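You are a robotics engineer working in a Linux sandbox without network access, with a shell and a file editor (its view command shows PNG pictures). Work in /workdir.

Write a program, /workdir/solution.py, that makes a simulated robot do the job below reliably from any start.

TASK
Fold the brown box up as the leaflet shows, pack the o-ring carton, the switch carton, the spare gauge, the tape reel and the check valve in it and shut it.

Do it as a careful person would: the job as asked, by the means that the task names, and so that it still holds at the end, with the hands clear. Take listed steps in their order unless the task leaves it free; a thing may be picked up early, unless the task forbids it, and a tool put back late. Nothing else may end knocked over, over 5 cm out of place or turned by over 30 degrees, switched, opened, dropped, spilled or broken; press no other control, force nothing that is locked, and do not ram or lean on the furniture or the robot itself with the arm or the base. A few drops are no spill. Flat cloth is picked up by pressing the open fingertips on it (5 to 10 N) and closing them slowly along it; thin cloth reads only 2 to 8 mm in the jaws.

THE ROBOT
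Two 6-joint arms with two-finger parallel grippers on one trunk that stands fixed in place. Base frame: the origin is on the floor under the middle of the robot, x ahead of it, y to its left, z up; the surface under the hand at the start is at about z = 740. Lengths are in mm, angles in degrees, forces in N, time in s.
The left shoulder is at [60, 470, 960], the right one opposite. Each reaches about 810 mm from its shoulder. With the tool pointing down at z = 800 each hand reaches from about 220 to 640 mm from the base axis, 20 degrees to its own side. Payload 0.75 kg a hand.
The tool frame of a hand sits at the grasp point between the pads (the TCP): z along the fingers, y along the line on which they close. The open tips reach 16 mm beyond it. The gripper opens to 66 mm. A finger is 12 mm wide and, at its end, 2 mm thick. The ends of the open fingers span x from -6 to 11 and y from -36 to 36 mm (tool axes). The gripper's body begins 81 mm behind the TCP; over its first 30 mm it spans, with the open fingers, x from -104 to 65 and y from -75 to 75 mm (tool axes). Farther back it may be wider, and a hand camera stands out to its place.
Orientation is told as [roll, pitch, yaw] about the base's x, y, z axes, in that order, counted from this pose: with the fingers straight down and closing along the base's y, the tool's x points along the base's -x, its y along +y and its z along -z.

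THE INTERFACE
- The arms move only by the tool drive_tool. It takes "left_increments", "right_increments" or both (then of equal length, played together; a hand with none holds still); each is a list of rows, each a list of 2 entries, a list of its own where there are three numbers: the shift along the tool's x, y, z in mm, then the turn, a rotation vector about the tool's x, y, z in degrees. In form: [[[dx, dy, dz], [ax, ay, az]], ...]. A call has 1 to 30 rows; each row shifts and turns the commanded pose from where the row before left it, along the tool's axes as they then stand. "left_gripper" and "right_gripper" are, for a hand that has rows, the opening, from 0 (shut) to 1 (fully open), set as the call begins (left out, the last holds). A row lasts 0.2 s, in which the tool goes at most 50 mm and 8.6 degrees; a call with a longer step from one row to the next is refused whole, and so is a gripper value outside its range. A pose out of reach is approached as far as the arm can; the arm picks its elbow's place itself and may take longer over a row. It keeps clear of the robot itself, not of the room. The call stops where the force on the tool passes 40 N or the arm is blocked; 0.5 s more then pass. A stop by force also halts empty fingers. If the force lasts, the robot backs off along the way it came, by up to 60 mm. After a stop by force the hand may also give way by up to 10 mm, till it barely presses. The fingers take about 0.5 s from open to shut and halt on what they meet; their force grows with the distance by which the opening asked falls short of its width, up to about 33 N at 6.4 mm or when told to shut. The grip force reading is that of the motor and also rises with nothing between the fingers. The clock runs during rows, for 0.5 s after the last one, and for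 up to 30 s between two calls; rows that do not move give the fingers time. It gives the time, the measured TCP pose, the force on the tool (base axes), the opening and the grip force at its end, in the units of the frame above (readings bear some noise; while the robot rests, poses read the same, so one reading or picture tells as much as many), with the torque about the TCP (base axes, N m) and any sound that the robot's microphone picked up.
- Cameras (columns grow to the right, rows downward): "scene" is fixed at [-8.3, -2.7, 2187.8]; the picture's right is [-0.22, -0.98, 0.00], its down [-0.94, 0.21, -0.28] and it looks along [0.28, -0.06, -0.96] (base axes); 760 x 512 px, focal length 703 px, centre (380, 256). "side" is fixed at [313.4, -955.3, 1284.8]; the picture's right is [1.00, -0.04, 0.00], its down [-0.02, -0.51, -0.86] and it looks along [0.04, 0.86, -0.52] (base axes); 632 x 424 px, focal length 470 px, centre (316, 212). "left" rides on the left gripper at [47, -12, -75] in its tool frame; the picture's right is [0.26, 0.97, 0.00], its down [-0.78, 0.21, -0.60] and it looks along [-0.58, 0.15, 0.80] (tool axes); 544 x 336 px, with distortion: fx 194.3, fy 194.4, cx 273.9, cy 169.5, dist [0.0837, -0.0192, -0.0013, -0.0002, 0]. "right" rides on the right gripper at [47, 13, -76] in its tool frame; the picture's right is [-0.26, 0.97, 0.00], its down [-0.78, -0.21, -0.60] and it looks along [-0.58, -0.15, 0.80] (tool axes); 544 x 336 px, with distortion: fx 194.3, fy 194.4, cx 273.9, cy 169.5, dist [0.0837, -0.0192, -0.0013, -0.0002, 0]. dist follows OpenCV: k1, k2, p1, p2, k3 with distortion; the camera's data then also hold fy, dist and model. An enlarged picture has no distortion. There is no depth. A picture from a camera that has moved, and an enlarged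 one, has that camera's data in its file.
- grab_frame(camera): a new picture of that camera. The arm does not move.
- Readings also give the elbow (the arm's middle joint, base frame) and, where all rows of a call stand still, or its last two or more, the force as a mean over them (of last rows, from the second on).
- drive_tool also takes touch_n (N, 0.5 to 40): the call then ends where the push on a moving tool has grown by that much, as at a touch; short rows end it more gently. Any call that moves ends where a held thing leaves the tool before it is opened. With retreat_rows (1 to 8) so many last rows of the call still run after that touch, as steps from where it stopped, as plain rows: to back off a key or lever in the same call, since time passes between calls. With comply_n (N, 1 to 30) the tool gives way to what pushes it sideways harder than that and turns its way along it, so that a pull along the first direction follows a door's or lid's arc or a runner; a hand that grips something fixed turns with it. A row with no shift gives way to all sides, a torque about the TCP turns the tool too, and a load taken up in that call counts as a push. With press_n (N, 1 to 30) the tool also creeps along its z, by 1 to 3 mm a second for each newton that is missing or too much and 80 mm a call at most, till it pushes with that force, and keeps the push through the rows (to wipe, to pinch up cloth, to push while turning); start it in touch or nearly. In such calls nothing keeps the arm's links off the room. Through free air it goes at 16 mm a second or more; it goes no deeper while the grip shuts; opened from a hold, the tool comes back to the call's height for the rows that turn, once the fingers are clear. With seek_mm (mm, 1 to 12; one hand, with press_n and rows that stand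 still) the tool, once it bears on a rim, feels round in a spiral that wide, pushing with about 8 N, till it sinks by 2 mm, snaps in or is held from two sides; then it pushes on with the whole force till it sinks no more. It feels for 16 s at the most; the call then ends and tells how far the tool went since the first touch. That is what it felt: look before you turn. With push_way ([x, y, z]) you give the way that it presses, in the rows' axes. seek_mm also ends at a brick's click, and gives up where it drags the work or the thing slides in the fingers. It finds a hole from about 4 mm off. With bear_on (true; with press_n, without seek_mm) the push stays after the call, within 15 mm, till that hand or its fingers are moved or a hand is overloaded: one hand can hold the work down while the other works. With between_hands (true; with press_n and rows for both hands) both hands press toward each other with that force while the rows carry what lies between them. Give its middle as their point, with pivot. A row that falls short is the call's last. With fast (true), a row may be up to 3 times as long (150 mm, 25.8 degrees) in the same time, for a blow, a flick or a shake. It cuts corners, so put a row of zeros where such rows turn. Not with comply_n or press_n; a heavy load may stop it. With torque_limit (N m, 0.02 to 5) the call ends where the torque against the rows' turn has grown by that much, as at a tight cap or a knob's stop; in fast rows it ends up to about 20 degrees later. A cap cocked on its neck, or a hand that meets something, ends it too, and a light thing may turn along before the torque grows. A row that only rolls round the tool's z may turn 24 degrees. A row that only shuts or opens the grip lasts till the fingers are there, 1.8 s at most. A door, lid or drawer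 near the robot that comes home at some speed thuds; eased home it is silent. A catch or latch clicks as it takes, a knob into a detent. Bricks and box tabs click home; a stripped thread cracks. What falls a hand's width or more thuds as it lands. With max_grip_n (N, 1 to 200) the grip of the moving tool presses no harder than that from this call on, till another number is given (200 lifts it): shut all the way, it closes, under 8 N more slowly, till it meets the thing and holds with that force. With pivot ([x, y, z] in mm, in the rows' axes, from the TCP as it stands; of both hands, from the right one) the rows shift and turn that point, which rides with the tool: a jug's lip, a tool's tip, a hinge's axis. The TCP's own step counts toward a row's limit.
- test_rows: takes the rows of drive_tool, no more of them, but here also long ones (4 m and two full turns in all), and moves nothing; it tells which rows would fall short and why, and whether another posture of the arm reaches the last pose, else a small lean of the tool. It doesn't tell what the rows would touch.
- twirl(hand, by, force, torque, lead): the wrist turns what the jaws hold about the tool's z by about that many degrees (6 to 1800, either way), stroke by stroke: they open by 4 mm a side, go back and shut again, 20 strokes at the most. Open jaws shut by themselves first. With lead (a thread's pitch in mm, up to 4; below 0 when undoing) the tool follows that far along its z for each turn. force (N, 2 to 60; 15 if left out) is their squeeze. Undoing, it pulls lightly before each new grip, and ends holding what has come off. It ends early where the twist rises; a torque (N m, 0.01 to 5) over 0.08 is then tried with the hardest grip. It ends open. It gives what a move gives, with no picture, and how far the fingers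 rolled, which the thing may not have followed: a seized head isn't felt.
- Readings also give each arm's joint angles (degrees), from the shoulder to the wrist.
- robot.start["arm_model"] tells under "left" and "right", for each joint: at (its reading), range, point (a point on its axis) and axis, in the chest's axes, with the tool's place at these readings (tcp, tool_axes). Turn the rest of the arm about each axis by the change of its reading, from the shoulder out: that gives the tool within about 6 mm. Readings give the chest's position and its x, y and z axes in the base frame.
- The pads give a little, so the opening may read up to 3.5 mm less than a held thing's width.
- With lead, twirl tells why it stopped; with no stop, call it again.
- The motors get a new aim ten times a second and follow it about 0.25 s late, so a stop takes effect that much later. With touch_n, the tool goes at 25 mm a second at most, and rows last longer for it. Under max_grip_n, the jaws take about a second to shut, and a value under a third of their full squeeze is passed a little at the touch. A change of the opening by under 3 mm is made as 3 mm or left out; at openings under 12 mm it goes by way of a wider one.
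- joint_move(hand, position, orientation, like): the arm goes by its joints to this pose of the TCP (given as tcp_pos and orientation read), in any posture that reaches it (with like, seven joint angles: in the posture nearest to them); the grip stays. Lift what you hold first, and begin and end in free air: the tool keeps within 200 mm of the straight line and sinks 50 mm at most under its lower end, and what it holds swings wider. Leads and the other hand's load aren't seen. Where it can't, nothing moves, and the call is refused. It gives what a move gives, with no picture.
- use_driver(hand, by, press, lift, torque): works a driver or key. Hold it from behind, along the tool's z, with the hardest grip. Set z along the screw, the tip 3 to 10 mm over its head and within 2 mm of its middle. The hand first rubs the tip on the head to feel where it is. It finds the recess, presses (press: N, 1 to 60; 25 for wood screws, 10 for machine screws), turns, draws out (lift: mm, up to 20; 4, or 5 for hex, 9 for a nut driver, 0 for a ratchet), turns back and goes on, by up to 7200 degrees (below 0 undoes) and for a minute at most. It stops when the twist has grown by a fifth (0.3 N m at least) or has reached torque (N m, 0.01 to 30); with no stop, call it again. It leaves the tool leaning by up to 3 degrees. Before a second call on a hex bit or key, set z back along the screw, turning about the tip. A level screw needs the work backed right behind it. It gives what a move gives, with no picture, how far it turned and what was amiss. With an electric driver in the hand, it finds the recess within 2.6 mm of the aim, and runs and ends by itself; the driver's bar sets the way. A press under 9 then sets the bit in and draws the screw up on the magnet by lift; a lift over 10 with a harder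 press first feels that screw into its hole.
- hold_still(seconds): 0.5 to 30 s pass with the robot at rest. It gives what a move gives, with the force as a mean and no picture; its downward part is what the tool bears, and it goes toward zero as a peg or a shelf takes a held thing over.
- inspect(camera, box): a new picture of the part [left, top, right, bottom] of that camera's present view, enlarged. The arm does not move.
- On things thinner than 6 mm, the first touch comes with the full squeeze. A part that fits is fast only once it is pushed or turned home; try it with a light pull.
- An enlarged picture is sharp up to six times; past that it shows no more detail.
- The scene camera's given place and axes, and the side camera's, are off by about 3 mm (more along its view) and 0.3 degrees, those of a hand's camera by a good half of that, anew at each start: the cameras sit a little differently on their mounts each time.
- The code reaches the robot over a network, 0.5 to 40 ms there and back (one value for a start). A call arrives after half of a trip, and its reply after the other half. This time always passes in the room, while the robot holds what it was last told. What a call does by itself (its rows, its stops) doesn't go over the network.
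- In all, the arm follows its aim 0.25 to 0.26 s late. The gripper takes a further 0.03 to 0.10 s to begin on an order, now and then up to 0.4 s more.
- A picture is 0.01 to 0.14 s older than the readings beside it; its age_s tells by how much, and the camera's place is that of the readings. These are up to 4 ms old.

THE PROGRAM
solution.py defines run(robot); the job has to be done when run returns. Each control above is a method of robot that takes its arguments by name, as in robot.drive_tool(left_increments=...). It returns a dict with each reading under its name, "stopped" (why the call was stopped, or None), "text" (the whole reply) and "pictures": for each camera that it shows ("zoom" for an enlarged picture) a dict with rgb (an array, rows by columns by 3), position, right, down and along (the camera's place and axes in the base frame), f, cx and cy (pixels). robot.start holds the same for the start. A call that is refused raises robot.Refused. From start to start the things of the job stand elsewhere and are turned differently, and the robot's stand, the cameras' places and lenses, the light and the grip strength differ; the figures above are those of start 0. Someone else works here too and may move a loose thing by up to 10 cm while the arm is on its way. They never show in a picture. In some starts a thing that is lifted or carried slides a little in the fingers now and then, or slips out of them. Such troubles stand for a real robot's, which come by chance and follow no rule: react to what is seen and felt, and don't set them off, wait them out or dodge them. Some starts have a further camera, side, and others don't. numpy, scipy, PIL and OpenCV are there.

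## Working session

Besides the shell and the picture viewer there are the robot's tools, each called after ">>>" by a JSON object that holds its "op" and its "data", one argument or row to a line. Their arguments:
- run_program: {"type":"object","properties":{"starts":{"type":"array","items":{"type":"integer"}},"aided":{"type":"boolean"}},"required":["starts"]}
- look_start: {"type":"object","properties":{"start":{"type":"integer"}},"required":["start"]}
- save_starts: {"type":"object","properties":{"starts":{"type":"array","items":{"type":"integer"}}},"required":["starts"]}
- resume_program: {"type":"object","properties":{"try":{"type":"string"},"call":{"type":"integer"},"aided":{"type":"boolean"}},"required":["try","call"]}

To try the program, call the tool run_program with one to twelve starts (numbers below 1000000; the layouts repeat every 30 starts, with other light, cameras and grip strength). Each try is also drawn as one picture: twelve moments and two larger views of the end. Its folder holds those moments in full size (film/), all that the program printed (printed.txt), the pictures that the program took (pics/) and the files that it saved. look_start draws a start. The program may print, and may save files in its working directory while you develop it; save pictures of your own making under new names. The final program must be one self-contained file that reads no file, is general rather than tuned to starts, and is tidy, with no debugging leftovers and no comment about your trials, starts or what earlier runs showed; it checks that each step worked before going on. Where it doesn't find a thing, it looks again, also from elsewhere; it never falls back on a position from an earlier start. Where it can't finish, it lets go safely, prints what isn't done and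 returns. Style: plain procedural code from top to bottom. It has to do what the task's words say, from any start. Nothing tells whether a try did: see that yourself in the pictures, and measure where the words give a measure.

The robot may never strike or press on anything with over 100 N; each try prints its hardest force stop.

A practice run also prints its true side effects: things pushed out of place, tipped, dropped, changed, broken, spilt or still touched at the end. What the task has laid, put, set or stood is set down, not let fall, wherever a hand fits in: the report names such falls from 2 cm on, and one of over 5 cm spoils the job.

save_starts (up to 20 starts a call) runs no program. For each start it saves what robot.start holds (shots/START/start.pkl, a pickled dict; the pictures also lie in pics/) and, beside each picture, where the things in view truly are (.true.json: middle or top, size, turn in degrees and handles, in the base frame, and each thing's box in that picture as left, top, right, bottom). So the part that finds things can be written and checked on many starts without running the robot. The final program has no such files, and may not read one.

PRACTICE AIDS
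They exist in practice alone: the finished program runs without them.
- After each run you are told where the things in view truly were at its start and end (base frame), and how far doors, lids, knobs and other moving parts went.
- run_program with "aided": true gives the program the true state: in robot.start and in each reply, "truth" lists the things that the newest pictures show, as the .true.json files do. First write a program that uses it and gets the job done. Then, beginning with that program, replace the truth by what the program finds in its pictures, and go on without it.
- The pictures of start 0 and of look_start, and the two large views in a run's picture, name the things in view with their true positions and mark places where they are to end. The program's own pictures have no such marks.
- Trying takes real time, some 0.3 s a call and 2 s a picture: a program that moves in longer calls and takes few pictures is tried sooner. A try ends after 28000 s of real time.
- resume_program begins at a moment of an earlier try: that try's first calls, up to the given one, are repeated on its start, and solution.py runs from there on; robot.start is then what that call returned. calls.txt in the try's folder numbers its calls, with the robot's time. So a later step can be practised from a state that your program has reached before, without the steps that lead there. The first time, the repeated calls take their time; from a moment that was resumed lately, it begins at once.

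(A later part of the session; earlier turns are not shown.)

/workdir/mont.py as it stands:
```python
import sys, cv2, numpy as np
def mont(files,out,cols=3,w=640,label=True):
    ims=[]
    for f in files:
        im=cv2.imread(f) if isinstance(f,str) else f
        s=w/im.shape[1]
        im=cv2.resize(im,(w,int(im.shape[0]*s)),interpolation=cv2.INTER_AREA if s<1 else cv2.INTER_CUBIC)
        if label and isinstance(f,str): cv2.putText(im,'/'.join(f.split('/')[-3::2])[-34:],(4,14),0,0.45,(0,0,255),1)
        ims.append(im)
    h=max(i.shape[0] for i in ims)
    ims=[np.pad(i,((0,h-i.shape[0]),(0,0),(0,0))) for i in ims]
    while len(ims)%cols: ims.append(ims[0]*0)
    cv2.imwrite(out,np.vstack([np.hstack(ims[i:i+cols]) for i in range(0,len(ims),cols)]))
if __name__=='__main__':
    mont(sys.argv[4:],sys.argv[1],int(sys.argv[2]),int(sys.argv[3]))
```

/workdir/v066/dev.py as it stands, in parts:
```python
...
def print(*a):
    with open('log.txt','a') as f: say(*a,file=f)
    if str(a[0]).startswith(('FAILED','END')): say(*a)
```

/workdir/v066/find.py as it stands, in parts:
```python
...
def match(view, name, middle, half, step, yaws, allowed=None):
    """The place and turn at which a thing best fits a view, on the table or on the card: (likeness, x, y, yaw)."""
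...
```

```bash
cd /workdir; sed -n 255,275p runs/066_start8/log.txt | cut -c1-190; grep -c hanging runs/066_start*/log.txt; for s in 7 16; do grep -n -A6 "^PINCHED inner" runs/063_start$s/log.txt | cut -c1-170|head -12; done; ls runs/066_start8/film
```

```text
PINCHED wing+ 18(21) r d [-2.  -0.3 -1. ] rot [-0.4  0.1  0.2] F [ 2.9  2.8 -2.4] w 65.7 0.1 | flap=1 box [ 395.  112.  840. -178.]
look50 s 0 [] err [-139.6  702.7   78.9] rim=90(84) inner=90(95)
   cover -1.00
look51 s 21 [] err [239.3 846.7  92.3] rim=90(84) inner=90(95)
   cover 0.29
Traceback (most recent call last):
  File "<string>", line 164, in raise_lid_edges
  File "<string>", line 99, in start_panel
  File "<string>", line 170, in look_over
<run_path>.Trouble: the box is not to be seen

FAILED creasing the lid's wings and flap the box is not to be seen
== saved f4 at call 562
fail  box [ 554. -600. 1107.   99.]
runs/066_start0/log.txt:0
runs/066_start10/log.txt:0
runs/066_start12/log.txt:0
runs/066_start14/log.txt:0
runs/066_start15/log.txt:0
runs/066_start16/log.txt:0
runs/066_start17/log.txt:0
runs/066_start2/log.txt:0
runs/066_start5/log.txt:0
runs/066_start6/log.txt:0
runs/066_start7/log.txt:0
runs/066_start8/log.txt:0
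00_0s.png
01_47s.png
02_93s.png
03_143s.png
04_204s.png
05_315s.png
06_493s.png
07_612s.png
08_764s.png
09_931s.png
10_1154s.png
11_1248s.png
```

View /workdir/runs/066_start8/film.png

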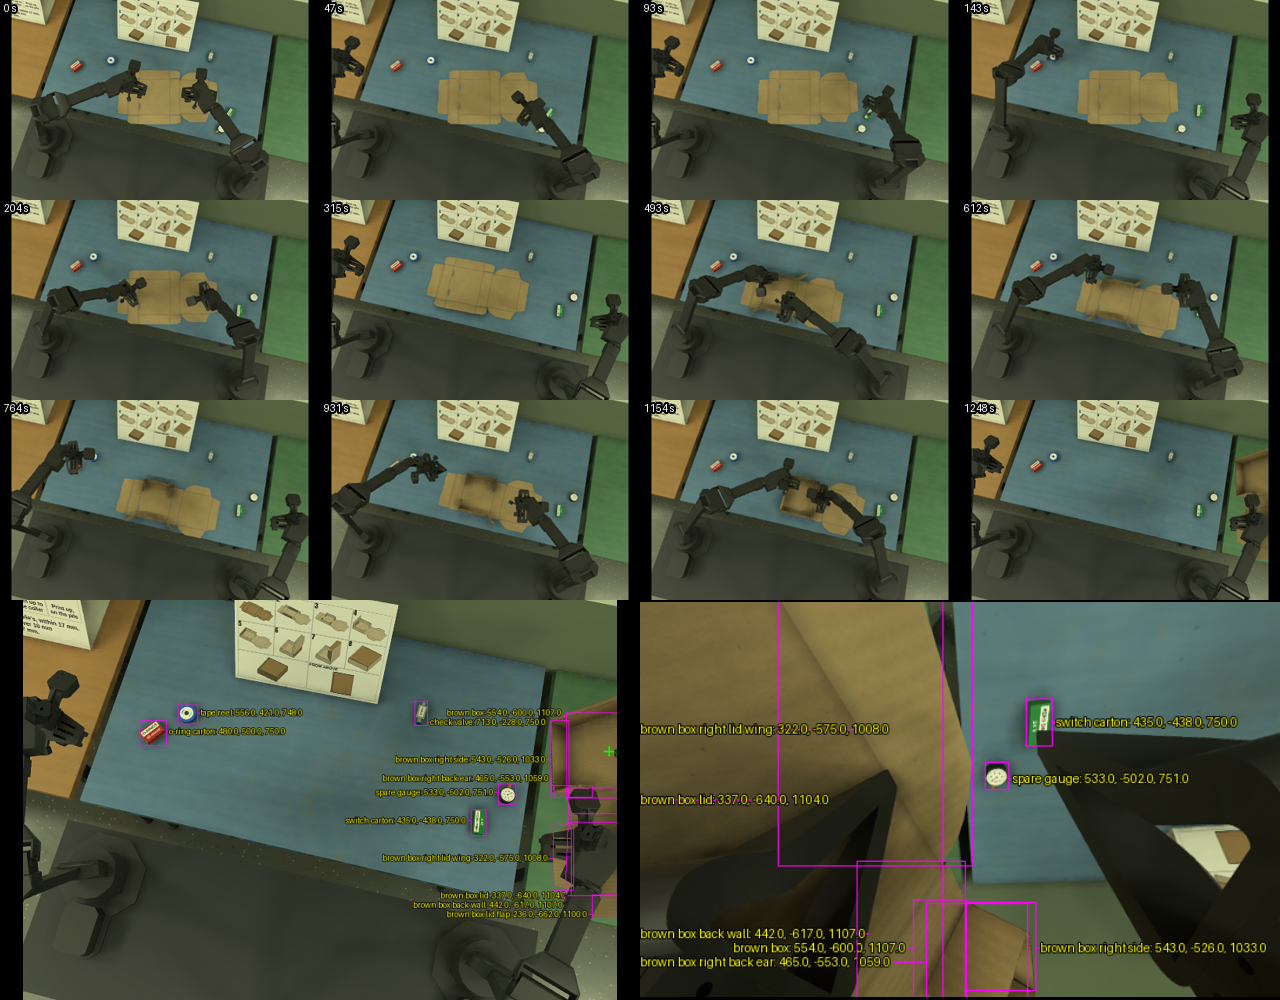

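```bash
cd /workdir; cat > t24.py <<'E'
import re,glob,sys,numpy as np
rows=[]
for f in sorted(glob.glob(f'runs/{sys.argv[1]}_start*/log.txt')):
    cur=None
    for l in open(f):
        if l.startswith('pinch '): cur=[f.split('/')[1][4:],l.split()[1],l.split()[3][0],[]]; rows.append(cur)
        m=re.match(r'\s+r(\d+) ph(\S+) th(\S+) w(\S+) P(\S+) \[.*?\] \[(.*?)\]',l)
        if m and cur: cur[3].append((int(m[1]),float(m[3]),float(m[4]),float(m[5]),np.array(m[6].split(),float)))
for s,n,h,r in rows:
    if r and r[-1][0]>=20: print(s,n,h,' '.join('%d:%.0f/%.1f/%.0f,%.0f'%(a,t,w,F[2],np.hypot(*F[:2])) for a,t,w,P,F in r if a in(6,15,25,31,37,44) or a==r[-1][0]))
print(len(rows),[sum(1 for x in rows if x[3] and x[3][-1][0]==a) for a in (2,6,10,15,20,25,31,37,44)],sum(1 for x in rows if not x[3]))
E
python3 t24.py 066
```

```text
start0 side+ l 6:8/2.0/23,13 15:17/0.8/27,13 25:27/0.2/31,16 31:34/-0.1/32,14 37:40/-2.5/32,15 44:46/-2.8/30,13
start0 side- l 6:7/-0.1/16,9 15:16/-1.0/17,10 20:0/-26.2/20,4
start0 side- l 6:8/1.7/16,10 15:17/0.5/18,11 20:4/-23.5/16,5
start0 side- l 6:12/1.1/16,11 15:21/-0.4/17,9 25:31/-3.4/19,8 31:37/-3.4/22,5 37:43/-3.7/22,3 44:50/-3.7/27,2
start0 inner l 6:7/-1.4/26,13 15:14/-1.7/28,12 25:23/-2.0/32,13 31:30/-2.3/33,12 37:38/-2.9/33,12 44:46/-2.9/32,12
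start0 wing+ r 6:8/2.9/22,10 15:19/2.6/24,10 25:30/1.7/30,14 31:35/0.2/33,14 37:41/-2.2/32,15 44:48/-2.2/30,12
start0 wing- r 6:9/1.7/16,11 15:18/1.1/18,10 25:28/-2.2/18,10 31:33/-2.5/18,9 37:39/-2.5/22,4 44:16/-22.6/27,6
start10 side+ l 6:8/2.5/26,13 15:15/0.2/27,14 25:4/-29.8/18,5
start10 side+ l 6:13/-2.4/21,11 15:21/-2.7/22,11 25:32/-2.7/28,14 31:38/-3.1/30,14 37:45/-3.1/32,16 44:53/-3.4/29,13
start10 side- l 6:7/-2.7/18,10 15:17/-2.7/18,10 25:5/-28.8/26,5
start10 side- l 6:13/-2.7/16,8 15:23/-2.7/16,7 25:34/-3.4/21,5 31:40/-3.7/23,2 37:45/-4.1/24,4 44:52/-4.1/32,10
start10 inner l 6:6/2.6/24,11 15:11/2.3/26,12 25:19/1.9/31,12 31:27/1.6/33,13 37:33/1.3/32,12 44:14/-27.1/22,6
start10 wing+ r 6:8/-0.3/22,10 15:17/-0.6/23,10 25:27/-1.3/28,12 31:33/-1.9/30,13 37:39/-2.3/33,12 44:47/-2.3/30,9
start10 wing- r 6:9/3.4/16,9 15:19/2.7/18,10 25:28/-2.3/21,6 31:34/-2.3/24,4 37:11/-21.1/21,6
start10 wing- r 6:21/1.0/16,8 15:30/-2.9/16,9 25:41/-3.3/18,6 31:48/-3.3/18,4 37:53/-3.3/23,3 44:60/-3.6/28,9
start10 flap r 6:9/2.7/26,12 15:19/2.4/30,15 25:29/1.4/36,14 31:36/-0.6/31,14 37:40/-2.6/31,15 44:47/-2.6/31,12
start12 side+ l 6:9/4.6/25,13 15:17/3.3/26,13 25:28/2.6/29,14 31:35/2.1/30,15 37:42/0.6/33,15 44:47/-3.2/29,9
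start12 side- l 6:7/-2.3/15,10 15:17/-2.4/17,9 25:5/-29.5/31,4
start12 side- l 6:12/-3.4/17,8 15:22/-3.5/20,7 25:33/-3.5/24,4 31:39/-3.4/27,4 37:45/-3.5/29,8 44:51/-3.4/32,13
start12 side+ l 6:26/0.3/24,10 15:35/-2.9/23,10 25:47/-3.6/29,14 31:53/-4.4/30,14 37:60/-5.4/30,14 44:68/-6.1/31,13
start12 inner l 6:7/-4.6/23,10 15:14/-4.6/25,7 25:25/-4.7/31,13 31:31/-4.7/34,13 37:38/-4.7/33,12 44:45/-4.6/31,10
start12 wing+ r 6:8/3.4/26,11 15:18/3.0/26,11 25:29/2.3/32,13 31:36/1.1/34,14 37:42/-1.4/32,15 44:48/-2.3/30,10
start12 wing- r 6:9/4.1/16,9 15:20/3.5/18,9 25:28/-2.1/17,7 31:34/-2.4/22,5 37:40/-2.4/23,4 44:46/-2.5/28,8
start14 side+ l 6:8/2.5/26,12 15:16/1.5/26,13 20:3/-21.4/20,7
start14 side+ l 6:10/1.9/23,10 15:20/0.9/25,13 25:30/0.0/28,14 31:37/-0.4/30,14 37:44/-1.7/34,14 44:51/-3.3/32,10
start14 side- l 6:8/-2.9/16,9 15:17/-2.9/17,8 25:28/-3.1/20,5 31:34/-3.1/22,4 37:40/-3.1/23,3 44:46/-3.3/31,9
start14 inner l 6:5/3.4/22,10 15:10/3.0/23,9 25:18/2.6/26,11 31:24/2.3/28,13 37:33/1.5/28,13 44:14/-26.0/20,8
start14 wing+ r 6:8/2.3/21,11 15:18/1.9/24,10 25:29/1.3/28,14 31:35/0.2/30,13 37:42/-1.0/31,13 44:49/-2.3/33,11
start14 wing- r 6:9/6.3/15,10 15:21/5.7/17,10 25:32/2.7/18,10 31:34/-2.7/18,7 37:40/-2.7/19,6 44:47/-2.5/28,5
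start14 flap r 6:11/5.3/24,11 15:21/4.6/25,13 25:32/3.8/31,15 31:39/3.2/33,16 37:46/1.7/31,13 44:53/0.2/32,13
start15 side+ l 6:8/1.9/28,13 15:17/1.5/28,14 25:28/1.0/32,15 31:35/0.5/33,16 37:41/-1.4/32,14 44:47/-3.1/30,13
start15 side- l 6:6/-2.5/19,8 15:17/-2.5/20,6 25:5/-28.9/32,7
start15 side- l 6:12/-2.6/18,8 15:23/-2.7/21,8 25:34/-3.2/26,5 31:40/-3.3/28,2 37:46/-3.3/30,7 44:53/-3.3/35,11
start15 side+ l 6:26/1.2/26,14 15:36/0.3/29,15 25:47/-1.0/30,14 31:54/-1.9/32,16 37:62/-3.1/32,11 44:65/-6.8/31,15
start15 inner l 6:6/0.4/24,11 15:13/0.2/26,12 25:21/-0.2/30,12 31:27/-0.5/32,11 37:39/-2.5/34,11 44:47/-3.0/30,9
start15 wing+ r 6:8/1.0/22,10 15:17/0.7/25,12 25:28/0.2/32,14 31:35/-0.2/33,14 37:41/-1.9/31,14 44:48/-2.3/32,12
start15 wing- r 6:9/4.6/18,10 15:20/3.9/16,9 25:28/-2.1/20,8 31:34/-2.3/23,5 37:32/-3.7/21,2 44:14/-19.7/26,6
start15 flap r 6:9/3.8/28,14 15:20/3.2/28,13 25:30/2.6/33,14 31:38/1.9/35,14 37:44/0.2/34,13 44:50/-2.4/29,13
start16 side+ l 6:8/-0.8/24,10 15:16/-1.1/24,12 20:1/-27.5/23,5
start16 side+ l 6:10/2.3/26,12 15:18/1.0/27,14 25:29/0.4/31,15 31:35/-0.2/32,16 37:42/-1.8/32,15 44:48/-3.0/29,15
start16 side- l 6:7/-2.4/17,8 15:17/-2.4/16,8 25:28/-3.3/22,4 31:34/-3.0/21,3 37:40/-3.9/25,6 44:46/-3.9/30,11
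start16 inner l 6:6/2.1/24,10 15:11/2.1/24,10 25:20/1.5/31,14 31:26/1.2/32,14 37:33/0.9/31,12 44:46/-3.2/33,13
start16 wing+ r 6:8/4.5/23,10 15:19/4.2/25,12 25:30/3.2/29,12 31:36/1.7/31,13 37:43/-0.2/32,15 44:48/-2.6/31,13
start16 wing- r 6:9/3.2/17,10 15:19/2.6/18,8 25:28/-2.3/21,6 31:34/-2.3/20,4 37:39/-2.3/24,4 44:12/-22.2/24,5
start16 flap r 6:9/3.5/28,12 15:19/3.2/27,13 25:30/2.6/32,14 31:37/2.0/35,14 37:43/-1.1/33,14 44:49/-2.6/31,13
start17 side+ l 6:8/5.1/24,10 15:18/4.5/26,13 25:29/3.5/28,14 31:36/3.1/30,14 37:43/1.9/31,14 44:49/-1.1/28,12
start17 side- l 6:7/-2.9/18,6 15:17/-2.9/21,6 25:28/-2.9/25,3 31:34/-3.1/28,4 37:40/-3.3/29,7 44:46/-3.3/33,11
start17 inner l 6:7/-7.0/26,11 15:14/-7.0/29,11 25:24/-7.0/34,13 31:31/-7.0/34,12 37:38/-7.0/33,8 44:6/-27.2/24,6
start17 wing+ r 6:9/3.9/24,10 15:19/3.3/25,12 25:30/2.7/30,12 31:37/1.9/32,14 37:43/-0.1/33,11 44:49/-2.7/32,13
start17 wing- r 6:9/3.3/17,9 15:20/2.7/19,8 25:31/1.1/22,8 31:35/-2.3/22,6 37:40/-2.3/22,3 44:47/-2.5/32,9
start17 flap r 6:9/2.3/23,11 15:19/1.9/26,13 25:30/1.1/30,14 31:36/0.7/31,14 37:43/0.1/33,13 44:49/-2.5/31,13
start2 side+ l 6:8/3.2/24,12 15:17/2.1/24,13 20:2/-26.1/18,6
start2 side+ l 6:11/5.4/26,13 15:20/3.6/26,12 25:31/3.0/27,14 31:38/2.3/31,14 37:44/1.0/32,15 44:50/-2.7/28,14
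start2 side- l 6:7/-3.2/18,7 15:0/-8.5/19,7 20:0/-29.4/20,2
start2 side- l 6:7/-2.3/16,9 15:17/-2.7/19,6 25:5/-28.7/30,6
start2 side- l 6:12/-3.0/16,7 15:23/-3.0/17,9 25:33/-3.6/19,9 31:39/-3.8/22,3 37:45/-3.8/25,4 44:52/-3.8/29,7
start2 inner l 6:6/-4.1/23,8 15:14/-4.3/26,10 25:25/-4.3/30,12 31:31/-4.3/33,13 37:37/-4.3/32,11 44:45/-4.3/33,11
start2 wing+ r 6:8/-1.8/21,9 15:17/-1.8/26,12 25:27/-2.0/30,14 31:33/-2.3/33,13 37:40/-2.3/33,12 44:47/-2.5/32,10
start2 wing- r 6:8/-0.3/16,10 15:17/-0.7/16,10 25:28/-2.0/18,6 31:34/-2.3/19,5 37:17/-7.1/17,4 44:13/-19.0/27,10
start2 wing- r 6:24/-3.8/15,11 15:34/-4.2/15,8 25:45/-4.7/20,5 31:51/-4.7/23,3 37:57/-4.9/22,6 44:64/-4.9/28,7
start2 flap r 6:10/4.8/27,12 15:20/4.1/28,15 25:31/3.5/34,16 31:38/2.8/32,14 37:44/0.6/31,14 44:48/-2.5/30,14
start5 side- r 6:8/5.2/28,13 15:18/4.7/29,14 25:30/3.7/32,16 31:37/3.3/33,14 37:43/1.0/32,14 44:49/-2.3/30,14
start5 side+ r 6:7/-2.3/17,10 15:18/-2.3/20,10 25:28/-2.7/24,6 31:34/-3.6/27,4 37:39/-3.5/29,4 44:13/-30.2/22,3
start5 inner r 6:7/-1.3/23,12 15:13/-1.4/25,9 25:24/-1.9/31,12 31:30/-2.2/32,12 37:38/-2.7/33,13 44:47/-3.0/32,9
start5 wing- l 6:9/2.2/24,11 15:18/2.1/24,11 25:29/1.1/30,14 31:35/0.3/33,14 37:42/-1.1/33,14 44:49/-2.3/30,13
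start5 wing+ l 6:9/2.9/18,10 15:19/2.4/18,9 25:28/-2.1/18,6 31:34/-2.3/20,5 37:39/-2.4/21,4 44:46/-2.6/28,9
start5 flap l 6:10/6.4/28,14 15:20/5.7/28,14 25:32/4.8/33,16 31:40/4.0/32,15 37:46/2.2/30,14 44:53/0.5/31,14
start6 side+ l 6:8/2.8/21,10 15:17/2.3/22,11 25:28/1.7/28,13 31:35/1.0/29,11 37:40/-1.1/29,13 44:17/-26.4/18,6
start6 side- l 6:8/3.0/19,10 15:18/1.9/17,9 25:8/-7.3/18,7 31:6/-28.6/17,1
start6 side- l 6:13/-3.0/17,8 15:24/-3.0/18,9 25:35/-3.4/23,5 31:40/-3.5/25,3 37:46/-3.5/24,2 44:53/-3.5/31,6
start6 inner l 6:7/-0.3/24,11 15:13/-0.5/25,10 25:22/-0.9/30,14 31:28/-1.2/32,14 37:37/-2.2/33,14 44:46/-2.8/31,13
start7 side- r 6:7/-2.5/23,8 15:16/-2.7/24,12 25:26/-2.7/29,14 31:32/-3.0/31,14 37:39/-3.0/33,14 44:47/-3.2/32,13
start7 side+ r 6:8/1.6/16,9 15:18/1.1/18,9 25:5/-29.9/28,3
start7 side+ r 6:12/-2.7/16,8 15:22/-3.0/17,9 25:33/-3.2/21,6 31:39/-3.2/24,4 37:45/-3.5/25,3 44:52/-3.5/31,9
start7 inner r 6:6/2.3/22,8 15:11/2.1/23,8 25:19/1.6/29,12 31:26/1.4/33,14 37:33/0.9/30,12 44:45/-1.0/34,13
start7 wing- l 6:8/3.5/25,11 15:18/3.0/28,12 25:29/2.3/31,13 31:36/1.6/34,13 37:43/-0.8/32,13 44:49/-2.5/32,13
start7 wing+ l 6:9/3.5/17,10 15:20/3.0/17,10 25:28/-3.7/19,8 31:34/-3.7/22,4 37:39/-3.5/25,6 44:11/-21.0/23,4
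start7 flap l 6:8/-0.1/26,13 15:17/-0.6/28,14 25:28/-1.1/33,15 31:34/-1.3/34,14 37:41/-2.3/32,13 44:47/-2.5/31,11
start8 side+ l 6:8/1.7/24,11 15:15/-0.2/25,12 20:3/-23.1/20,6
start8 side+ l 6:10/1.0/22,11 15:19/-0.5/25,13 25:28/-1.8/29,14 31:35/-2.1/31,14 37:42/-2.7/33,12 44:49/-3.0/30,9
start8 side- l 6:7/1.3/16,10 15:18/0.7/19,8 25:27/-3.6/20,7 31:33/-3.6/20,3 37:39/-3.3/24,4 44:45/-3.3/29,10
start8 inner l 6:7/0.6/24,11 15:12/0.3/26,13 25:21/-0.1/29,11 31:27/-0.4/31,11 37:35/-0.7/32,12 44:46/-2.8/32,10
start8 wing+ r 6:8/0.5/23,11 15:17/-0.2/24,11 25:27/-0.5/30,13 31:34/-1.1/34,14 37:41/-2.0/33,13 44:48/-2.3/31,12
134 [0, 5, 6, 7, 7, 6, 1, 1, 68] 33
```

```bash
cd /workdir; for s in 0 12 10 2 5 7; do echo == $s; grep -E "^(bend|press)|^look[0-9]+ ss" runs/066_start$s/log.txt | grep -A5 -E "^bend (wing|flap)" | grep -v "^--" | sed -e 's/np.float64//g' | cut -c1-175 | head -16; done; echo; grep -h -A5 "^bend side" runs/066_start{0,5}/log.txt | grep -E "^(bend|press)" | cut -c1-150
```

```text
== 0
bend wing- 1.01 right [20, 7, -1] ('left', 60, 155, 20, 35, -90)
press -4.8 r d [-4.   1.  -1.1] rot [-0.2  0.6 -0. ] F [-1.1 -0.6  7.9] w 65.4 0.0 | W-=172 box [418.  82. 742. 177.]
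look70 ss 308 [] err [11.7 -0.2  0.4] 
bend wing+ 1.33 left [10, 35, -1] ('right', -60, 275, 40, 25, 0)
press -5.1 l d [18.3 16.4 -4.7] rot [ 1.6 -1.6  0.3] F [-2.5  6.9  6.9] w 66.0 0.1 | W+=72 box [401. 108. 742. 178.]
look74 ss 313 [] err [11.6 -0.2  0.2] 
bend wing+ 1.31 left [10, 28, 1] ('right', -60, 275, 40, 45, -90)
press -5.7 l d [21.5 17.4 -4.8] rot [ 1.9 -2.   0.4] F [-1.7  5.6  5.9] w 66.0 0.0 | W+=79
look77 ss 274 [] err [11.6 -0.4  0.2] 
bend wing+ 1.31 left [10, 28, 1] ('right', -60, 275, 40, 45, -90)
press -5.7 l d [21.3 16.8 -5.3] rot [ 1.7 -1.9  0.5] F [-2.9  7.9  7. ] w 66.0 0.1 |  box [401. 107. 742. 178.]
look80 ss 274 [] err [11.5  0.4  0.2] 
bend wing+ 1.31 left [10, 28, 1] ('right', -60, 275, 40, 45, -90)
press -5.7 l d [21.4 17.8 -6.1] rot [ 2.2 -2.   0.4] F [-3.1  7.5  6.5] w 66.0 0.0 | 
look83 ss 277 [] err [11.2  0.1  0.2] 
bend wing+ 1.31 left [10, 28, 1] ('right', -60, 275, 40, 45, -90)
== 12
bend wing- 1.21 right [20, 7, -1] ('left', 60, 155, 20, 25, -90)
press -5.2 r d [-6.9  1.2 -2.8] rot [-0.4  0.6  0.4] F [-0.3  1.2  4.8] w 65.8 0.0 | W-=171 box [ 400.   94.  742. -178.]
look64 ss 280 [] err [-0.5 -2.3  0.5] 
bend wing+ 1.38 left [10, 35, -1] ('right', -60, 275, 40, 35, 0)
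press -5.1 l d [19.1 14.9 -4.2] rot [ 1.5 -1.4  0.5] F [-2.4  6.   6.1] w 66.0 0.0 | W+=72 W-=90 box [ 401.   94.  742. -179.]
look67 ss 281 [] err [-0.4 -2.   0.4] 
bend wing+ 1.31 left [10, 35, 1] ('right', -60, 275, 40, 35, 0)
press -5.6 l d [23.1 15.3 -4.3] rot [ 1.6 -1.7  0.6] F [-2.8  7.7  7.6] w 66.0 0.0 | W+=76
look70 ss 272 [] err [-0.7 -1.9  0.3] 
bend wing+ 1.38 left [10, 35, -1] ('right', -60, 275, 40, 35, 0)
press -5.6 l d [21.8 16.5 -3.7] rot [ 1.6 -1.5  0.8] F [-2.8  6.9  7.7] w 66.0 0.0 |  box [ 401.   92.  742. -179.]
look73 ss 256 [] err [-0.7 -1.6  0.2] 
bend wing+ 1.39 left [10, 35, -1] ('right', -60, 275, 40, 35, 0)
press -5.6 l d [22.4 16.6 -3.8] rot [ 1.4 -1.5  0.6] F [-1.1  4.1  6. ] w 65.9 0.2 | 
look76 ss 270 [] err [-0.6 -2.3  0. ] 
bend wing+ 1.4 left [10, 35, -1] ('right', -60, 275, 40, 35, 0)
== 10
bend wing- 1.08 right [20, 7, -1] ('left', 60, 155, 20, 35, -90)
press -4.5 r d [-6.7  0.4 -5.5] rot [-0.6  1.1  0.3] F [0.  0.7 1.5] w 66.0 0.1 | W-=12 box [428. 107. 742. 177.]
look62 ss 317 [] err [ 2.2 -4.7 -0.2] 
bend wing- 1.23 right [20, 7, -1] ('left', 60, 155, 20, 35, -90)
press -5.2 r d [-3.8 -0.2 -1.9] rot [-0.4  0.9  0. ] F [-0.1  0.5  4.9] w 66.0 0.0 | W-=171 box [413. 102. 742. 177.]
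look67 ss 304 [] err [ 2.  -4.8 -1. ] 
bend wing+ 1.28 left [10, 35, -1] ('right', -60, 275, 40, 25, 0)
press -5.1 l d [19.3 15.  -5.1] rot [ 1.8 -1.6  0.2] F [-2.8  6.6  4.8] w 66.0 0.1 | W-=90 W+=71 box [414. 103. 742. 177.]
look70 ss 294 [] err [ 1.5 -4.6 -1.1] 
bend wing+ 1.27 left [10, 35, -1] ('right', -60, 275, 40, 25, 0)
press -5.6 l d [20.8 16.2 -4.5] rot [ 1.7 -1.7  0.3] F [-3.2  7.7  7.1] w 66.0 0.0 | W+=75
look73 ss 287 [] err [ 1.8 -4.8 -1.1] 
bend wing+ 1.27 left [10, 35, -1] ('right', -60, 275, 40, 25, 0)
press -5.6 l d [13.6  9.5  0.8] rot [ 1.2 -1.6 -0. ] F [-6.3 10.7 12.6] w 66.0 0.0 | W+=172
look76 ss 262 [] err [ 2.3 -4.6 -1. ] 
bend flap 2.18 right [0, 0, 1] ('left', 60, 155, 20, 35, -90)
== 2
bend wing- 0.99 right [20, 7, -1] ('left', 60, 155, 20, 35, -90)
press -4.8 r d [-5.7 -0.4 -5.8] rot [-0.7  1.   0.7] F [0.7 0.8 1.5] w 66.0 0.1 | W-=14 box [433.  80. 742. 176.]
look67 ss 368 [] err [-3.3  1.3  0.4] rim=90(81) inner=90(98) W-=22(14)
bend wing- 1.16 right [-10, 7, -1] ('left', 60, 155, 20, 35, -90)
press -5.3 r d [-2.7  0.2 -1.2] rot [-0.5  0.2  0.4] F [2.  1.2 5.5] w 65.8 0.6 | W-=172 box [417.  77. 742. 176.]
look72 ss 355 [] err [-2.1  1.5  0.8] rim=90(81) inner=90(98)
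bend wing+ 1.34 left [10, 35, -1] ('right', -60, 275, 40, 25, 0)
press -5.1 l d [11.7  8.6  1.3] rot [ 1.3 -1.2 -0.4] F [-4.8  7.9 10.4] w 66.0 1.9 | W+=172 box [416. 108. 742. 178.]
press -8.3 l d [11.6  8.   1.4] rot [ 1.2 -1.5 -0.3] F [-1.   0.8 14.9] w 65.8 0.4 | 
look76 ss 358 [] err [-2.4  1.1  0.7] rim=90(81) inner=90(98)
bend flap 1.9 right [0, 0, 1] ('left', 60, 155, 20, 35, -90)
press -2.6 r d [-4.1  6.5 -0.7] rot [ 1.3  0.3 -0.8] F [-1.6 -5.2  2.5] w 66.0 1.2 | flap=136 box [382.  35. 742. 180.]
look82 ss 340 [] err [-1.9  1.2  0.2] rim=90(81) inner=90(98)
pressed r d [-0.3 -0.6 -1.1] rot [-0.8 -1.3  1.1] F [-2.9 -2.4 11.5] w 0.7 0.1 | lid=94 flap=86
== 5
bend wing+ 1.23 left [-20, -7, 1] ('right', -60, 155, -20, 25, 90)
press -5.2 l d [-4.1  0.1 -0.8] rot [ 0.3  0.6 -0.3] F [-0.7  0.7  7.4] w 65.8 0.0 | W+=172 box [ 393. -115.  742.    0.]
look54 ss 339 [] err [5.6 6.1 0.4] inner=90(86)
bend wing- 1.35 right [-10, -28, 1] ('left', 60, 275, -40, 35, 0)
press -5.2 r d [ 8.9 -7.5  1.5] rot [-1.4 -1.5  0.4] F [ -5.8 -10.4  11.2] w 65.9 0.1 | W-=172 W+=92 box [ 394. -115.  742.    0.]
press -8.8 r d [ 8.9 -7.6  1.6] rot [-1.4 -1.5  0.5] F [-2.6 -2.9 15.5] w 65.9 0.0 | 
look57 ss 310 [] err [5.7 5.6 0.3] inner=90(86)
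bend flap 1.94 left [0, 0, -1] ('right', -60, 155, -20, 35, 90)
press -2.6 l d [-2.7 -4.6 -1.3] rot [-1.3  0.6  0.7] F [-1.3  5.5  2.3] w 65.9 1.0 | flap=136 box [374. -41. 742.  -1.]
look63 ss 324 [] err [4.3 5.2 0.7] inner=90(86)
pressed l d [-1.6  3.1 -2.5] rot [ 1.1 -1.3 -1.3] F [-1.4 -0.1 10.1] w 0.0 25.4 | lid=95 flap=85
pressed l d [-0.8  4.8 -2.3] rot [ 1.  -1.3 -1.5] F [-2.3  0.7 10.2] w 0.0 26.1 | 
pressed l d [-1.3  3.  -2.2] rot [ 0.7 -0.8 -0.9] F [-0.3 -0.8 10.8] w 0.0 26.2 | 
== 7
bend wing+ 1.25 left [-20, -7, 1] ('right', -60, 155, -40, 25, -90)
press -4.8 l d [-3.6 -0.5 -0.9] rot [ 0.1  0.8 -0. ] F [-1.4  1.   9.7] w 65.3 0.0 | W+=172 box [ 417. -105.  742.    3.]
look54 ss 274 [] err [-3.1 -4.  -0.8] rim=90(82) inner=90(97)
bend wing- 1.32 right [-10, -35, 1] ('left', 60, 275, -40, 25, 0)
press -5.1 r d [11.  -7.7  0.3] rot [-0.7 -1.6  0.1] F [-4.7 -7.2 10.4] w 66.0 1.3 | W-=172 W+=91 box [ 418. -105.  742.    3.]
look57 ss 261 [] err [-3.  -4.2 -0.8] rim=90(82) inner=90(97)
bend flap 1.58 left [0, 0, -1] ('right', -60, 155, -20, 35, 90)
press -2.6 l d [-2.4 -7.1  0.3] rot [-1.4  0.2  0.6] F [-1.4  5.1  1.9] w 66.0 0.1 | flap=137 box [390. -39. 742.   3.]
look63 ss 235 [] err [-2.1 -3.9 -1. ] rim=90(82) inner=90(97)
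pressed l d [-0.6  2.3 -1.8] rot [ 1.  -1.2 -1.1] F [-0.  -2.2  9.8] w 0.0 10.4 | flap=85 lid=95

bend side- 1.15 right [70, 28, 1] ('left', 0, -60, 0, 15, 90)
press -4.2 r d [ 8.   2.1 12. ] rot [ 0.7 -1.7  0.7] F [ 3.3  0.3 12.1] w 66.0 0.1 | FE-=-14 S-=141 BE-=-14 box [352.  86. 741. 176.]
press -11.2 r d [6.4 1.  9.2] rot [-0.3 -2.8  2.3] F [ 3.7  3.6 16.1] w 66.0 0.0 | FE-=-24 S-=146 BE-=-24
press -18.2 r d [ 4.2 -0.4  5.4] rot [-1.6 -4.3  4.4] F [ 6.1  8.3 18.2] w 66.0 0.3 | FE-=-41 S-=151 BE-=-41 box [351.  86. 741. 176.]
bend side+ 1.11 right [-35, -21, -1] ('left', -60, -60, -40, 35, 0)
press -4.3 r d [-0.3  0.6 10.7] rot [-0.4 -1.3  1.3] F [ -9.7 -13.2  19.4] w 66.0 0.1 | BE+=-44 S+=152 FE+=-44 box [395. 110. 741. 180.]
press -11.3 r d [2.5 0.1 5.2] rot [-0.8 -2.1  1.3] F [-3.   1.8 16.9] w 66.0 0.0 | BE+=-76 S+=161 FE+=-76 box [395. 111. 741. 180.]
press -18.3 r d [2.8 0.2 5.2] rot [-1.2 -3.   1.6] F [-2.6  4.  23.5] w 66.0 0.2 | BE+=-79 FE+=-79
bend side+ 1.1 right [0, 14, -1] ('left', -60, 60, -20, 35, -90)
press -3.9 r d [10.5  1.3 11.3] rot [ 1.1 -1.4  0.1] F [ 3.  -0.2 13.8] w 65.9 0.0 | FE+=-16 BE+=-16 S+=142 box [ 390. -113.  741.   -1.]
press -10.9 r d [8.8 0.9 9. ] rot [ 0.4 -1.7  0.9] F [ 2.1  0.9 17.4] w 65.9 0.1 | FE+=-27 BE+=-27 S+=147
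press -17.9 r d [6.8 0.4 5.5] rot [-0.4 -1.8  1.8] F [ 2.8  1.4 20.3] w 65.9 0.0 | FE+=-49 BE+=-49 S+=153
bend side- 1.02 left [35, 21, 1] ('right', 60, -60, 40, 15, -90)
press -4.3 l d [ 1.3  0.4 10.4] rot [ 0.5 -0.9 -1.1] F [-9.6 13.8 19.2] w 65.9 0.2 | S-=152 BE-=-44 FE-=-44 FE+=-38 BE+=-38 S+=91 box [ 391. -113.  74
press -11.3 l d [4.5 0.7 5.1] rot [ 0.8 -2.1 -0.9] F [-2.  -2.4 17.2] w 65.9 0.0 | S-=161 BE-=-76 FE-=-76
press -18.3 l d [4.6 0.6 5.1] rot [ 1.3 -3.  -1.4] F [ 0.2 -8.7 22.6] w 65.8 0.1 | BE-=-78 FE-=-78
```

```bash
cd /workdir; for s in 2 7 15 16 17; do echo == $s; sed -n '/^#### done packing/,$p' runs/066_start$s/log.txt | sed -e 's/np.float64//g' -e 's/rot \[[^]]*\] //' -e 's/  */ /g' | grep -E "^(lid|rim|grip|up|under|push|near|tucked| [lr] d|in|left|pressed|end|####)" | head -17 | cut -c1-150; done
```

```text
== 2
#### done packing t=2152 real 3205 S+=90 front=90 FE+=90 W-=91 rim=81 inner=98 flap=71 BE+=94 FE-=90 S-=90 W+=97 BE-=85
lid 0.04 [0, 50, 0] [0, 57, 0]
rim l d [-2.3 2.9 0.7] F [ 0.1 0.6 24.4] w 0.0 0.0 | 
grip r d [ 0.8 -1.2 0.5] F [-2.2 -1.6 1.3] w 2.2 16.5 | flap=69
up r d [-0.1 -2.7 0.9] F [-4.2 -6.1 -0.5] w 2.2 16.5 | lid=13 flap=59
under r d [ 1.6 -1.1 -1.3] F [-2.4 -1.4 1.1] w 0.7 0.1 | lid=-0 flap=65
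push r d [ 1.3 -0.1 -0. ] F [-0.3 -1.2 -2.8] w 0.7 0.0 | lid=9 box [382. 35. 742. 180.]
push r d [-0.8 2.3 -0.4] F [-2.9 -3.3 0.5] w 0.7 0.0 | box [382. 35. 741. 180.]
push r d [ 0. -1.3 -1. ] F [-2.8 -4.5 0.9] w 0.7 0.1 | lid=38 box [382. 35. 742. 180.]
push r d [ 0.4 -1.7 -2. ] F [-2.3 -4.3 1.9] w 0.7 0.0 | lid=58 box [382. 35. 741. 180.]
near l d [ 0.2 -0.1 -0.3] F [-2.6 1.9 0.8] w 0.0 0.0 | back=90 box [383. 33. 741. 179.]
tucked l d [ 0.1 -2.1 0.6] F [-2.5 6.2 1.4] w 0.0 0.1 | lid=68 flap=115 box [382. 31. 741. 179.]
 r d [-3.7 1.2 -2.7] F [ 0.8 -1.3 3.1] w 0.7 0.1 | 
in l d [-2.6 -7.1 1.7] F [ 2.3 -1.8 -2.4] w 0.0 0.0 | lid=84 flap=92 box [384. 23. 741. 179.]
left r d [-0.4 -1.1 -3.2] F [-1.6 -3.4 2.3] w 0.7 0.2 | 
pressed r d [-0.3 -0.6 -1.1] F [-2.9 -2.4 11.5] w 0.7 0.1 | lid=94 flap=86
end r d [-1.8 0.6 -0.3] F [-0.3 -0.8 -2. ] w 0.7 0.1 | 
== 7
#### done packing t=1722 real 2615 inner=97 rim=82 front=90 FE-=90 BE-=94 W-=92 FE+=90 S-=90 flap=71 W+=91 BE+=94 S+=90
lid 0.07 [0, 50, 0] [0, 57, 0]
rim r d [ -9.3 -16.8 -23.4] F [ 0.5 -1. 6.3] w 0.0 10.0 | 
grip l d [ 2.2 -2.9 0.2] F [-1.1 0.9 1.1] w 2.4 10.2 | flap=68 box [390. -42. 741. 3.]
up l d [ 0.4 2.9 -0.3] F [-2.9 5. -1. ] w 2.4 9.5 | flap=53 lid=13 box [390. -43. 743. 3.]
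under l d [ 1.2 1.8 -0. ] F [-1.9 1.2 1.2] w 0.0 10.0 | flap=61 lid=-0 box [389. -42. 741. 3.]
push l d [ 1.3 1.9 -0.5] F [ 0.1 1.2 -3. ] w 0.0 9.3 | lid=10 box [389. -44. 742. 3.]
push l d [-1.6 -1.4 1.5] F [-2.4 3.3 0.5] w 0.0 10.0 | box [389. -44. 741. 3.]
push l d [ 0.4 -0.1 -0.5] F [-2.9 4.7 0.7] w 0.0 10.3 | lid=35 box [389. -44. 742. 2.]
push l d [ 0.9 0.5 -0.1] F [-2.9 4.5 1.4] w 0.0 9.9 | lid=56 box [390. -44. 741. 2.]
near r d [-0.9 0. -1. ] F [1.1 0.7 0. ] w 0.0 10.3 | back=91 lid=57 box [390. -37. 741. 2.]
tucked r d [-1. 2.6 1.4] F [-2.1 -6.1 1.4] w 0.0 9.6 | flap=119 lid=66 box [389. -37. 741. 2.]
 l d [-2.9 0.2 -2.2] F [-0.5 3. 2.6] w 0.0 10.4 | 
in r d [-3.8 5.5 0.7] F [ 2.2 1.6 -2.1] w 0.0 10.3 | flap=92 lid=83 box [390. -33. 741. 2.]
left l d [-0.8 1.6 -1.6] F [-2.6 3.8 0.9] w 0.0 9.6 | 
pressed l d [-0.6 2.3 -1.8] F [-0. -2.2 9.8] w 0.0 10.4 | flap=85 lid=95
end l d [-1.5 -1.4 0.4] F [ 0.1 0. -2.7] w 0.0 9.2 | 
== 15
#### done packing t=2060 real 3070 FE+=90 front=90 S+=90 rim=90 inner=89 BE+=94 W+=98 FE-=90 S-=89 BE-=93 flap=72 W-=91
lid 0.07 [0, 50, 0] [0, 57, 0]
rim l d [-3.4 2.6 1.2] F [-0.4 0.7 26. ] w 0.0 0.1 | 
grip r d [ 1.5 0.6 -0. ] F [-1.8 -1.6 0.9] w 2.4 10.3 | flap=70
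up r d [ 1.8 -2.2 0.9] F [-3.3 -5.3 -0.5] w 2.4 10.6 | lid=12 flap=53 box [385. 35. 741. 177.]
under r d [ 0.5 -1.7 -1.4] F [-2.2 -1.1 1.4] w 0.0 25.1 | lid=-0 flap=62
push r d [ 1.8 -0.2 0.6] F [ 0.1 -1.5 -2.7] w 0.0 25.7 | lid=10 box [385. 35. 742. 177.]
push r d [-0.2 -0. 0.3] F [-2.7 -3.4 0.9] w 0.0 25.9 | box [385. 35. 741. 177.]
push r d [ 0.7 -0.5 -1.2] F [-2.5 -4.8 0.6] w 0.0 26.1 | lid=38 box [385. 35. 742. 177.]
push r d [ 1. -1.8 -1.9] F [-2.4 -4.1 1.8] w 0.0 26.3 | lid=58 box [385. 35. 741. 177.]
near l d [-0.7 -1. 0.8] F [-0.5 -0.2 1.3] w 0.0 0.1 | back=91
tucked l d [-0.8 -4.3 4.6] F [-2.3 5.1 2.5] w 0.0 0.1 | lid=69 flap=96 box [383. 22. 741. 177.]
 r d [-3. -1.5 -4.1] F [-0.7 -1.6 1.7] w 0.0 26.1 | 
in l d [-2.6 -6.2 3.2] F [ 2.4 -1. -2.2] w 0.0 0.0 | lid=73 flap=94 box [388. 24. 741. 177.]
left r d [ 5.4 3.4 15.2] F [-4.2 -7.6 12. ] w 0.0 25.5 | 
pressed r d [ 3.8 -0.3 7.3] F [-0.2 0.9 13.4] w 0.0 25.7 | lid=89 flap=2 box [389. 27. 741. 176.]
end r d [ 1.3 -1.4 -0.6] F [-0.3 -1.1 -1.6] w 0.0 25.8 | lid=70 flap=28
== 16
#### done packing t=1906 real 2866 FE+=90 front=90 rim=82 inner=98 S+=90 flap=71 W+=97 FE-=90 S-=90 BE+=94 BE-=92 W-=91
lid 0.04 [0, 50, 0] [0, 57, 0]
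rim l d [-2.6 3.6 -0.1] F [-0.3 0.5 23.4] w 0.0 4.9 | inner=98
grip r d [ 1. 0. -0.3] F [-1.4 -1.6 1.2] w 2.5 10.1 | flap=69
up r d [ 1.2 -2.6 0.6] F [-3.6 -6. 0.3] w 2.5 10.4 | flap=59 lid=13 box [381. 34. 741. 180.]
under r d [-0. -0.2 -0.8] F [-2.2 -1.3 1. ] w 0.0 9.8 | flap=64 lid=-0 box [382. 34. 741. 180.]
push r d [ 0.4 -1.2 0.2] F [-0.2 -1.1 -2.3] w 0.0 9.3 | lid=10
push r d [-1.2 1.5 1.3] F [-2.7 -3.1 0.3] w 0.0 9.4 | 
push r d [-0.1 -1.2 -1.5] F [-2.3 -4.3 0.9] w 0.0 9.5 | lid=38 box [382. 34. 742. 180.]
push r d [ 0.7 -1.4 -0.3] F [-2.1 -4.4 1.9] w 0.0 9.3 | lid=58 box [382. 34. 741. 180.]
near l d [ 0. -0.2 0. ] F [-0.4 0.5 -2.1] w 0.0 5.0 | back=90
tucked l d [-4.5 -6.9 3.9] F [-2.5 4.8 1.7] w 0.0 5.1 | flap=91 lid=70 box [ 380. 18. 741. -180.]
 r d [-5.2 -0.5 -3.2] F [ 0.1 -1.4 2.1] w 0.0 9.6 | 
in l d [-3.4 -6. 3. ] F [ 2. -1.3 -1.7] w 0.0 4.9 | flap=87 lid=74 box [384. 21. 741. 180.]
left r d [1.6 1.8 1.8] F [-0.3 -0.6 2.3] w 0.0 9.2 | flap=71 lid=80
pressed r d [2. 0.3 7.7] F [ 0.2 1. 13.6] w 0.0 10.0 | flap=9 lid=88 box [386. 23. 741. 180.]
end r d [ 0.9 -1.1 1. ] F [ 0.4 0.4 -3.1] w 0.0 9.3 | flap=35 lid=71
== 17
#### done packing t=1724 real 2607 W+=97 BE+=94 rim=93 inner=87 FE+=90 front=90 S+=90 flap=71 FE-=90 S-=90 BE-=94 W-=92
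lid 0.04 [0, 50, 0] [0, 57, 0]
rim l d [-4.6 1.8 0.7] F [-0.7 -0.2 23.4] w 0.0 1.0 | 
grip r d [ 1.5 -0.6 0.2] F [-2.3 -1.7 1.3] w 2.2 11.7 | flap=70 box [ 377. 49. 741. -180.]
up r d [ 1.9 -3. -0. ] F [-2.3 -5.5 -0.7] w 2.4 11.8 | lid=13 flap=52 box [ 377. 49. 742. -180.]
under r d [-0.5 -0.5 -0.6] F [-1.8 -1.5 1.9] w 0.0 10.5 | lid=-0 flap=62 box [ 377. 49. 741. -180.]
push r d [-1. 0.1 -1. ] F [ 0.4 -1.1 -2.9] w 0.0 10.5 | lid=10 box [ 377. 49. 742. -180.]
push r d [-2.5 2.1 0.7] F [-1.9 -3.5 0.4] w 0.0 10.3 | box [ 377. 49. 741. -180.]
push r d [-1.4 -0.2 -1.2] F [-2.4 -4.6 0.6] w 0.0 10.4 | lid=37 box [ 377. 49. 742. -180.]
push r d [-1. -0.4 -1.6] F [-2. -3.9 1.8] w 0.0 10.5 | lid=58 box [ 377. 49. 741. -180.]
near l d [-0.9 0.2 -1.3] F [ 0.9 -1. 0.5] w 0.0 1.5 | lid=57 back=91
tucked l d [-1. -4.8 4.1] F [-2.1 4.6 2.2] w 0.0 1.7 | lid=70 flap=92 box [376. 35. 741. 179.]
 r d [-5.9 0.3 -5.2] F [-0.2 -2.1 1.5] w 0.0 10.2 | 
in l d [-0.1 -5.1 4.3] F [ 2.2 -0.6 -1.5] w 0.0 1.2 | lid=74 flap=88 box [380. 37. 741. 179.]
left r d [ 1.4 5.3 14.4] F [-4.2 -7.2 12.2] w 0.0 10.2 | 
pressed r d [0.1 1.2 6.1] F [ 0.5 3.1 11.6] w 0.0 10.8 | lid=90 flap=-1 box [381. 38. 741. 179.]
end r d [-2.5 1.4 0.3] F [ 0.5 0.2 -1.3] w 0.0 10.5 | lid=71 flap=25
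```

```bash
cd /workdir; ls runs/066_start15/snap*.png | head -30 | tr '\n' ' '; ls runs/066_start2/snap*.png | wc -l;  ls runs/066_start16/snap*.png | wc -l; ls runs/066_start17/snap*.png | wc -l; ls runs/066_start7/snap*.png | wc -l
```

```text
runs/066_start15/snap01.png runs/066_start15/snap02.png runs/066_start15/snap03.png runs/066_start15/snap04.png runs/066_start15/snap05.png runs/066_start15/snap06.png runs/066_start15/snap07.png runs/066_start15/snap08.png runs/066_start15/snap09.png runs/066_start15/snap10.png runs/066_start15/snap11.png runs/066_start15/snap12.png runs/066_start15/snap13.png runs/066_start15/snap14.png runs/066_start15/snap15.png runs/066_start15/snap16.png runs/066_start15/snap17.png runs/066_start15/snap18.png runs/066_start15/snap19.png runs/066_start15/snap20.png runs/066_start15/snap21.png runs/066_start15/snap22.png runs/066_start15/snap23.png runs/066_start15/snap24.png runs/066_start15/snap25.png runs/066_start15/snap26.png runs/066_start15/snap27.png runs/066_start15/snap28.png runs/066_start15/snap29.png runs/066_start15/snap30.png 13
55
62
13
```

```bash
cd /workdir; python3 mont.py v/a.png 3 520 runs/066_start7/snap0{7,8,9}.png runs/066_start7/snap1{0,1,2}.png runs/066_start16/snap0{7,8,9}.png runs/066_start16/snap1{0,1,2}.png
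```

```text
(no output)
```

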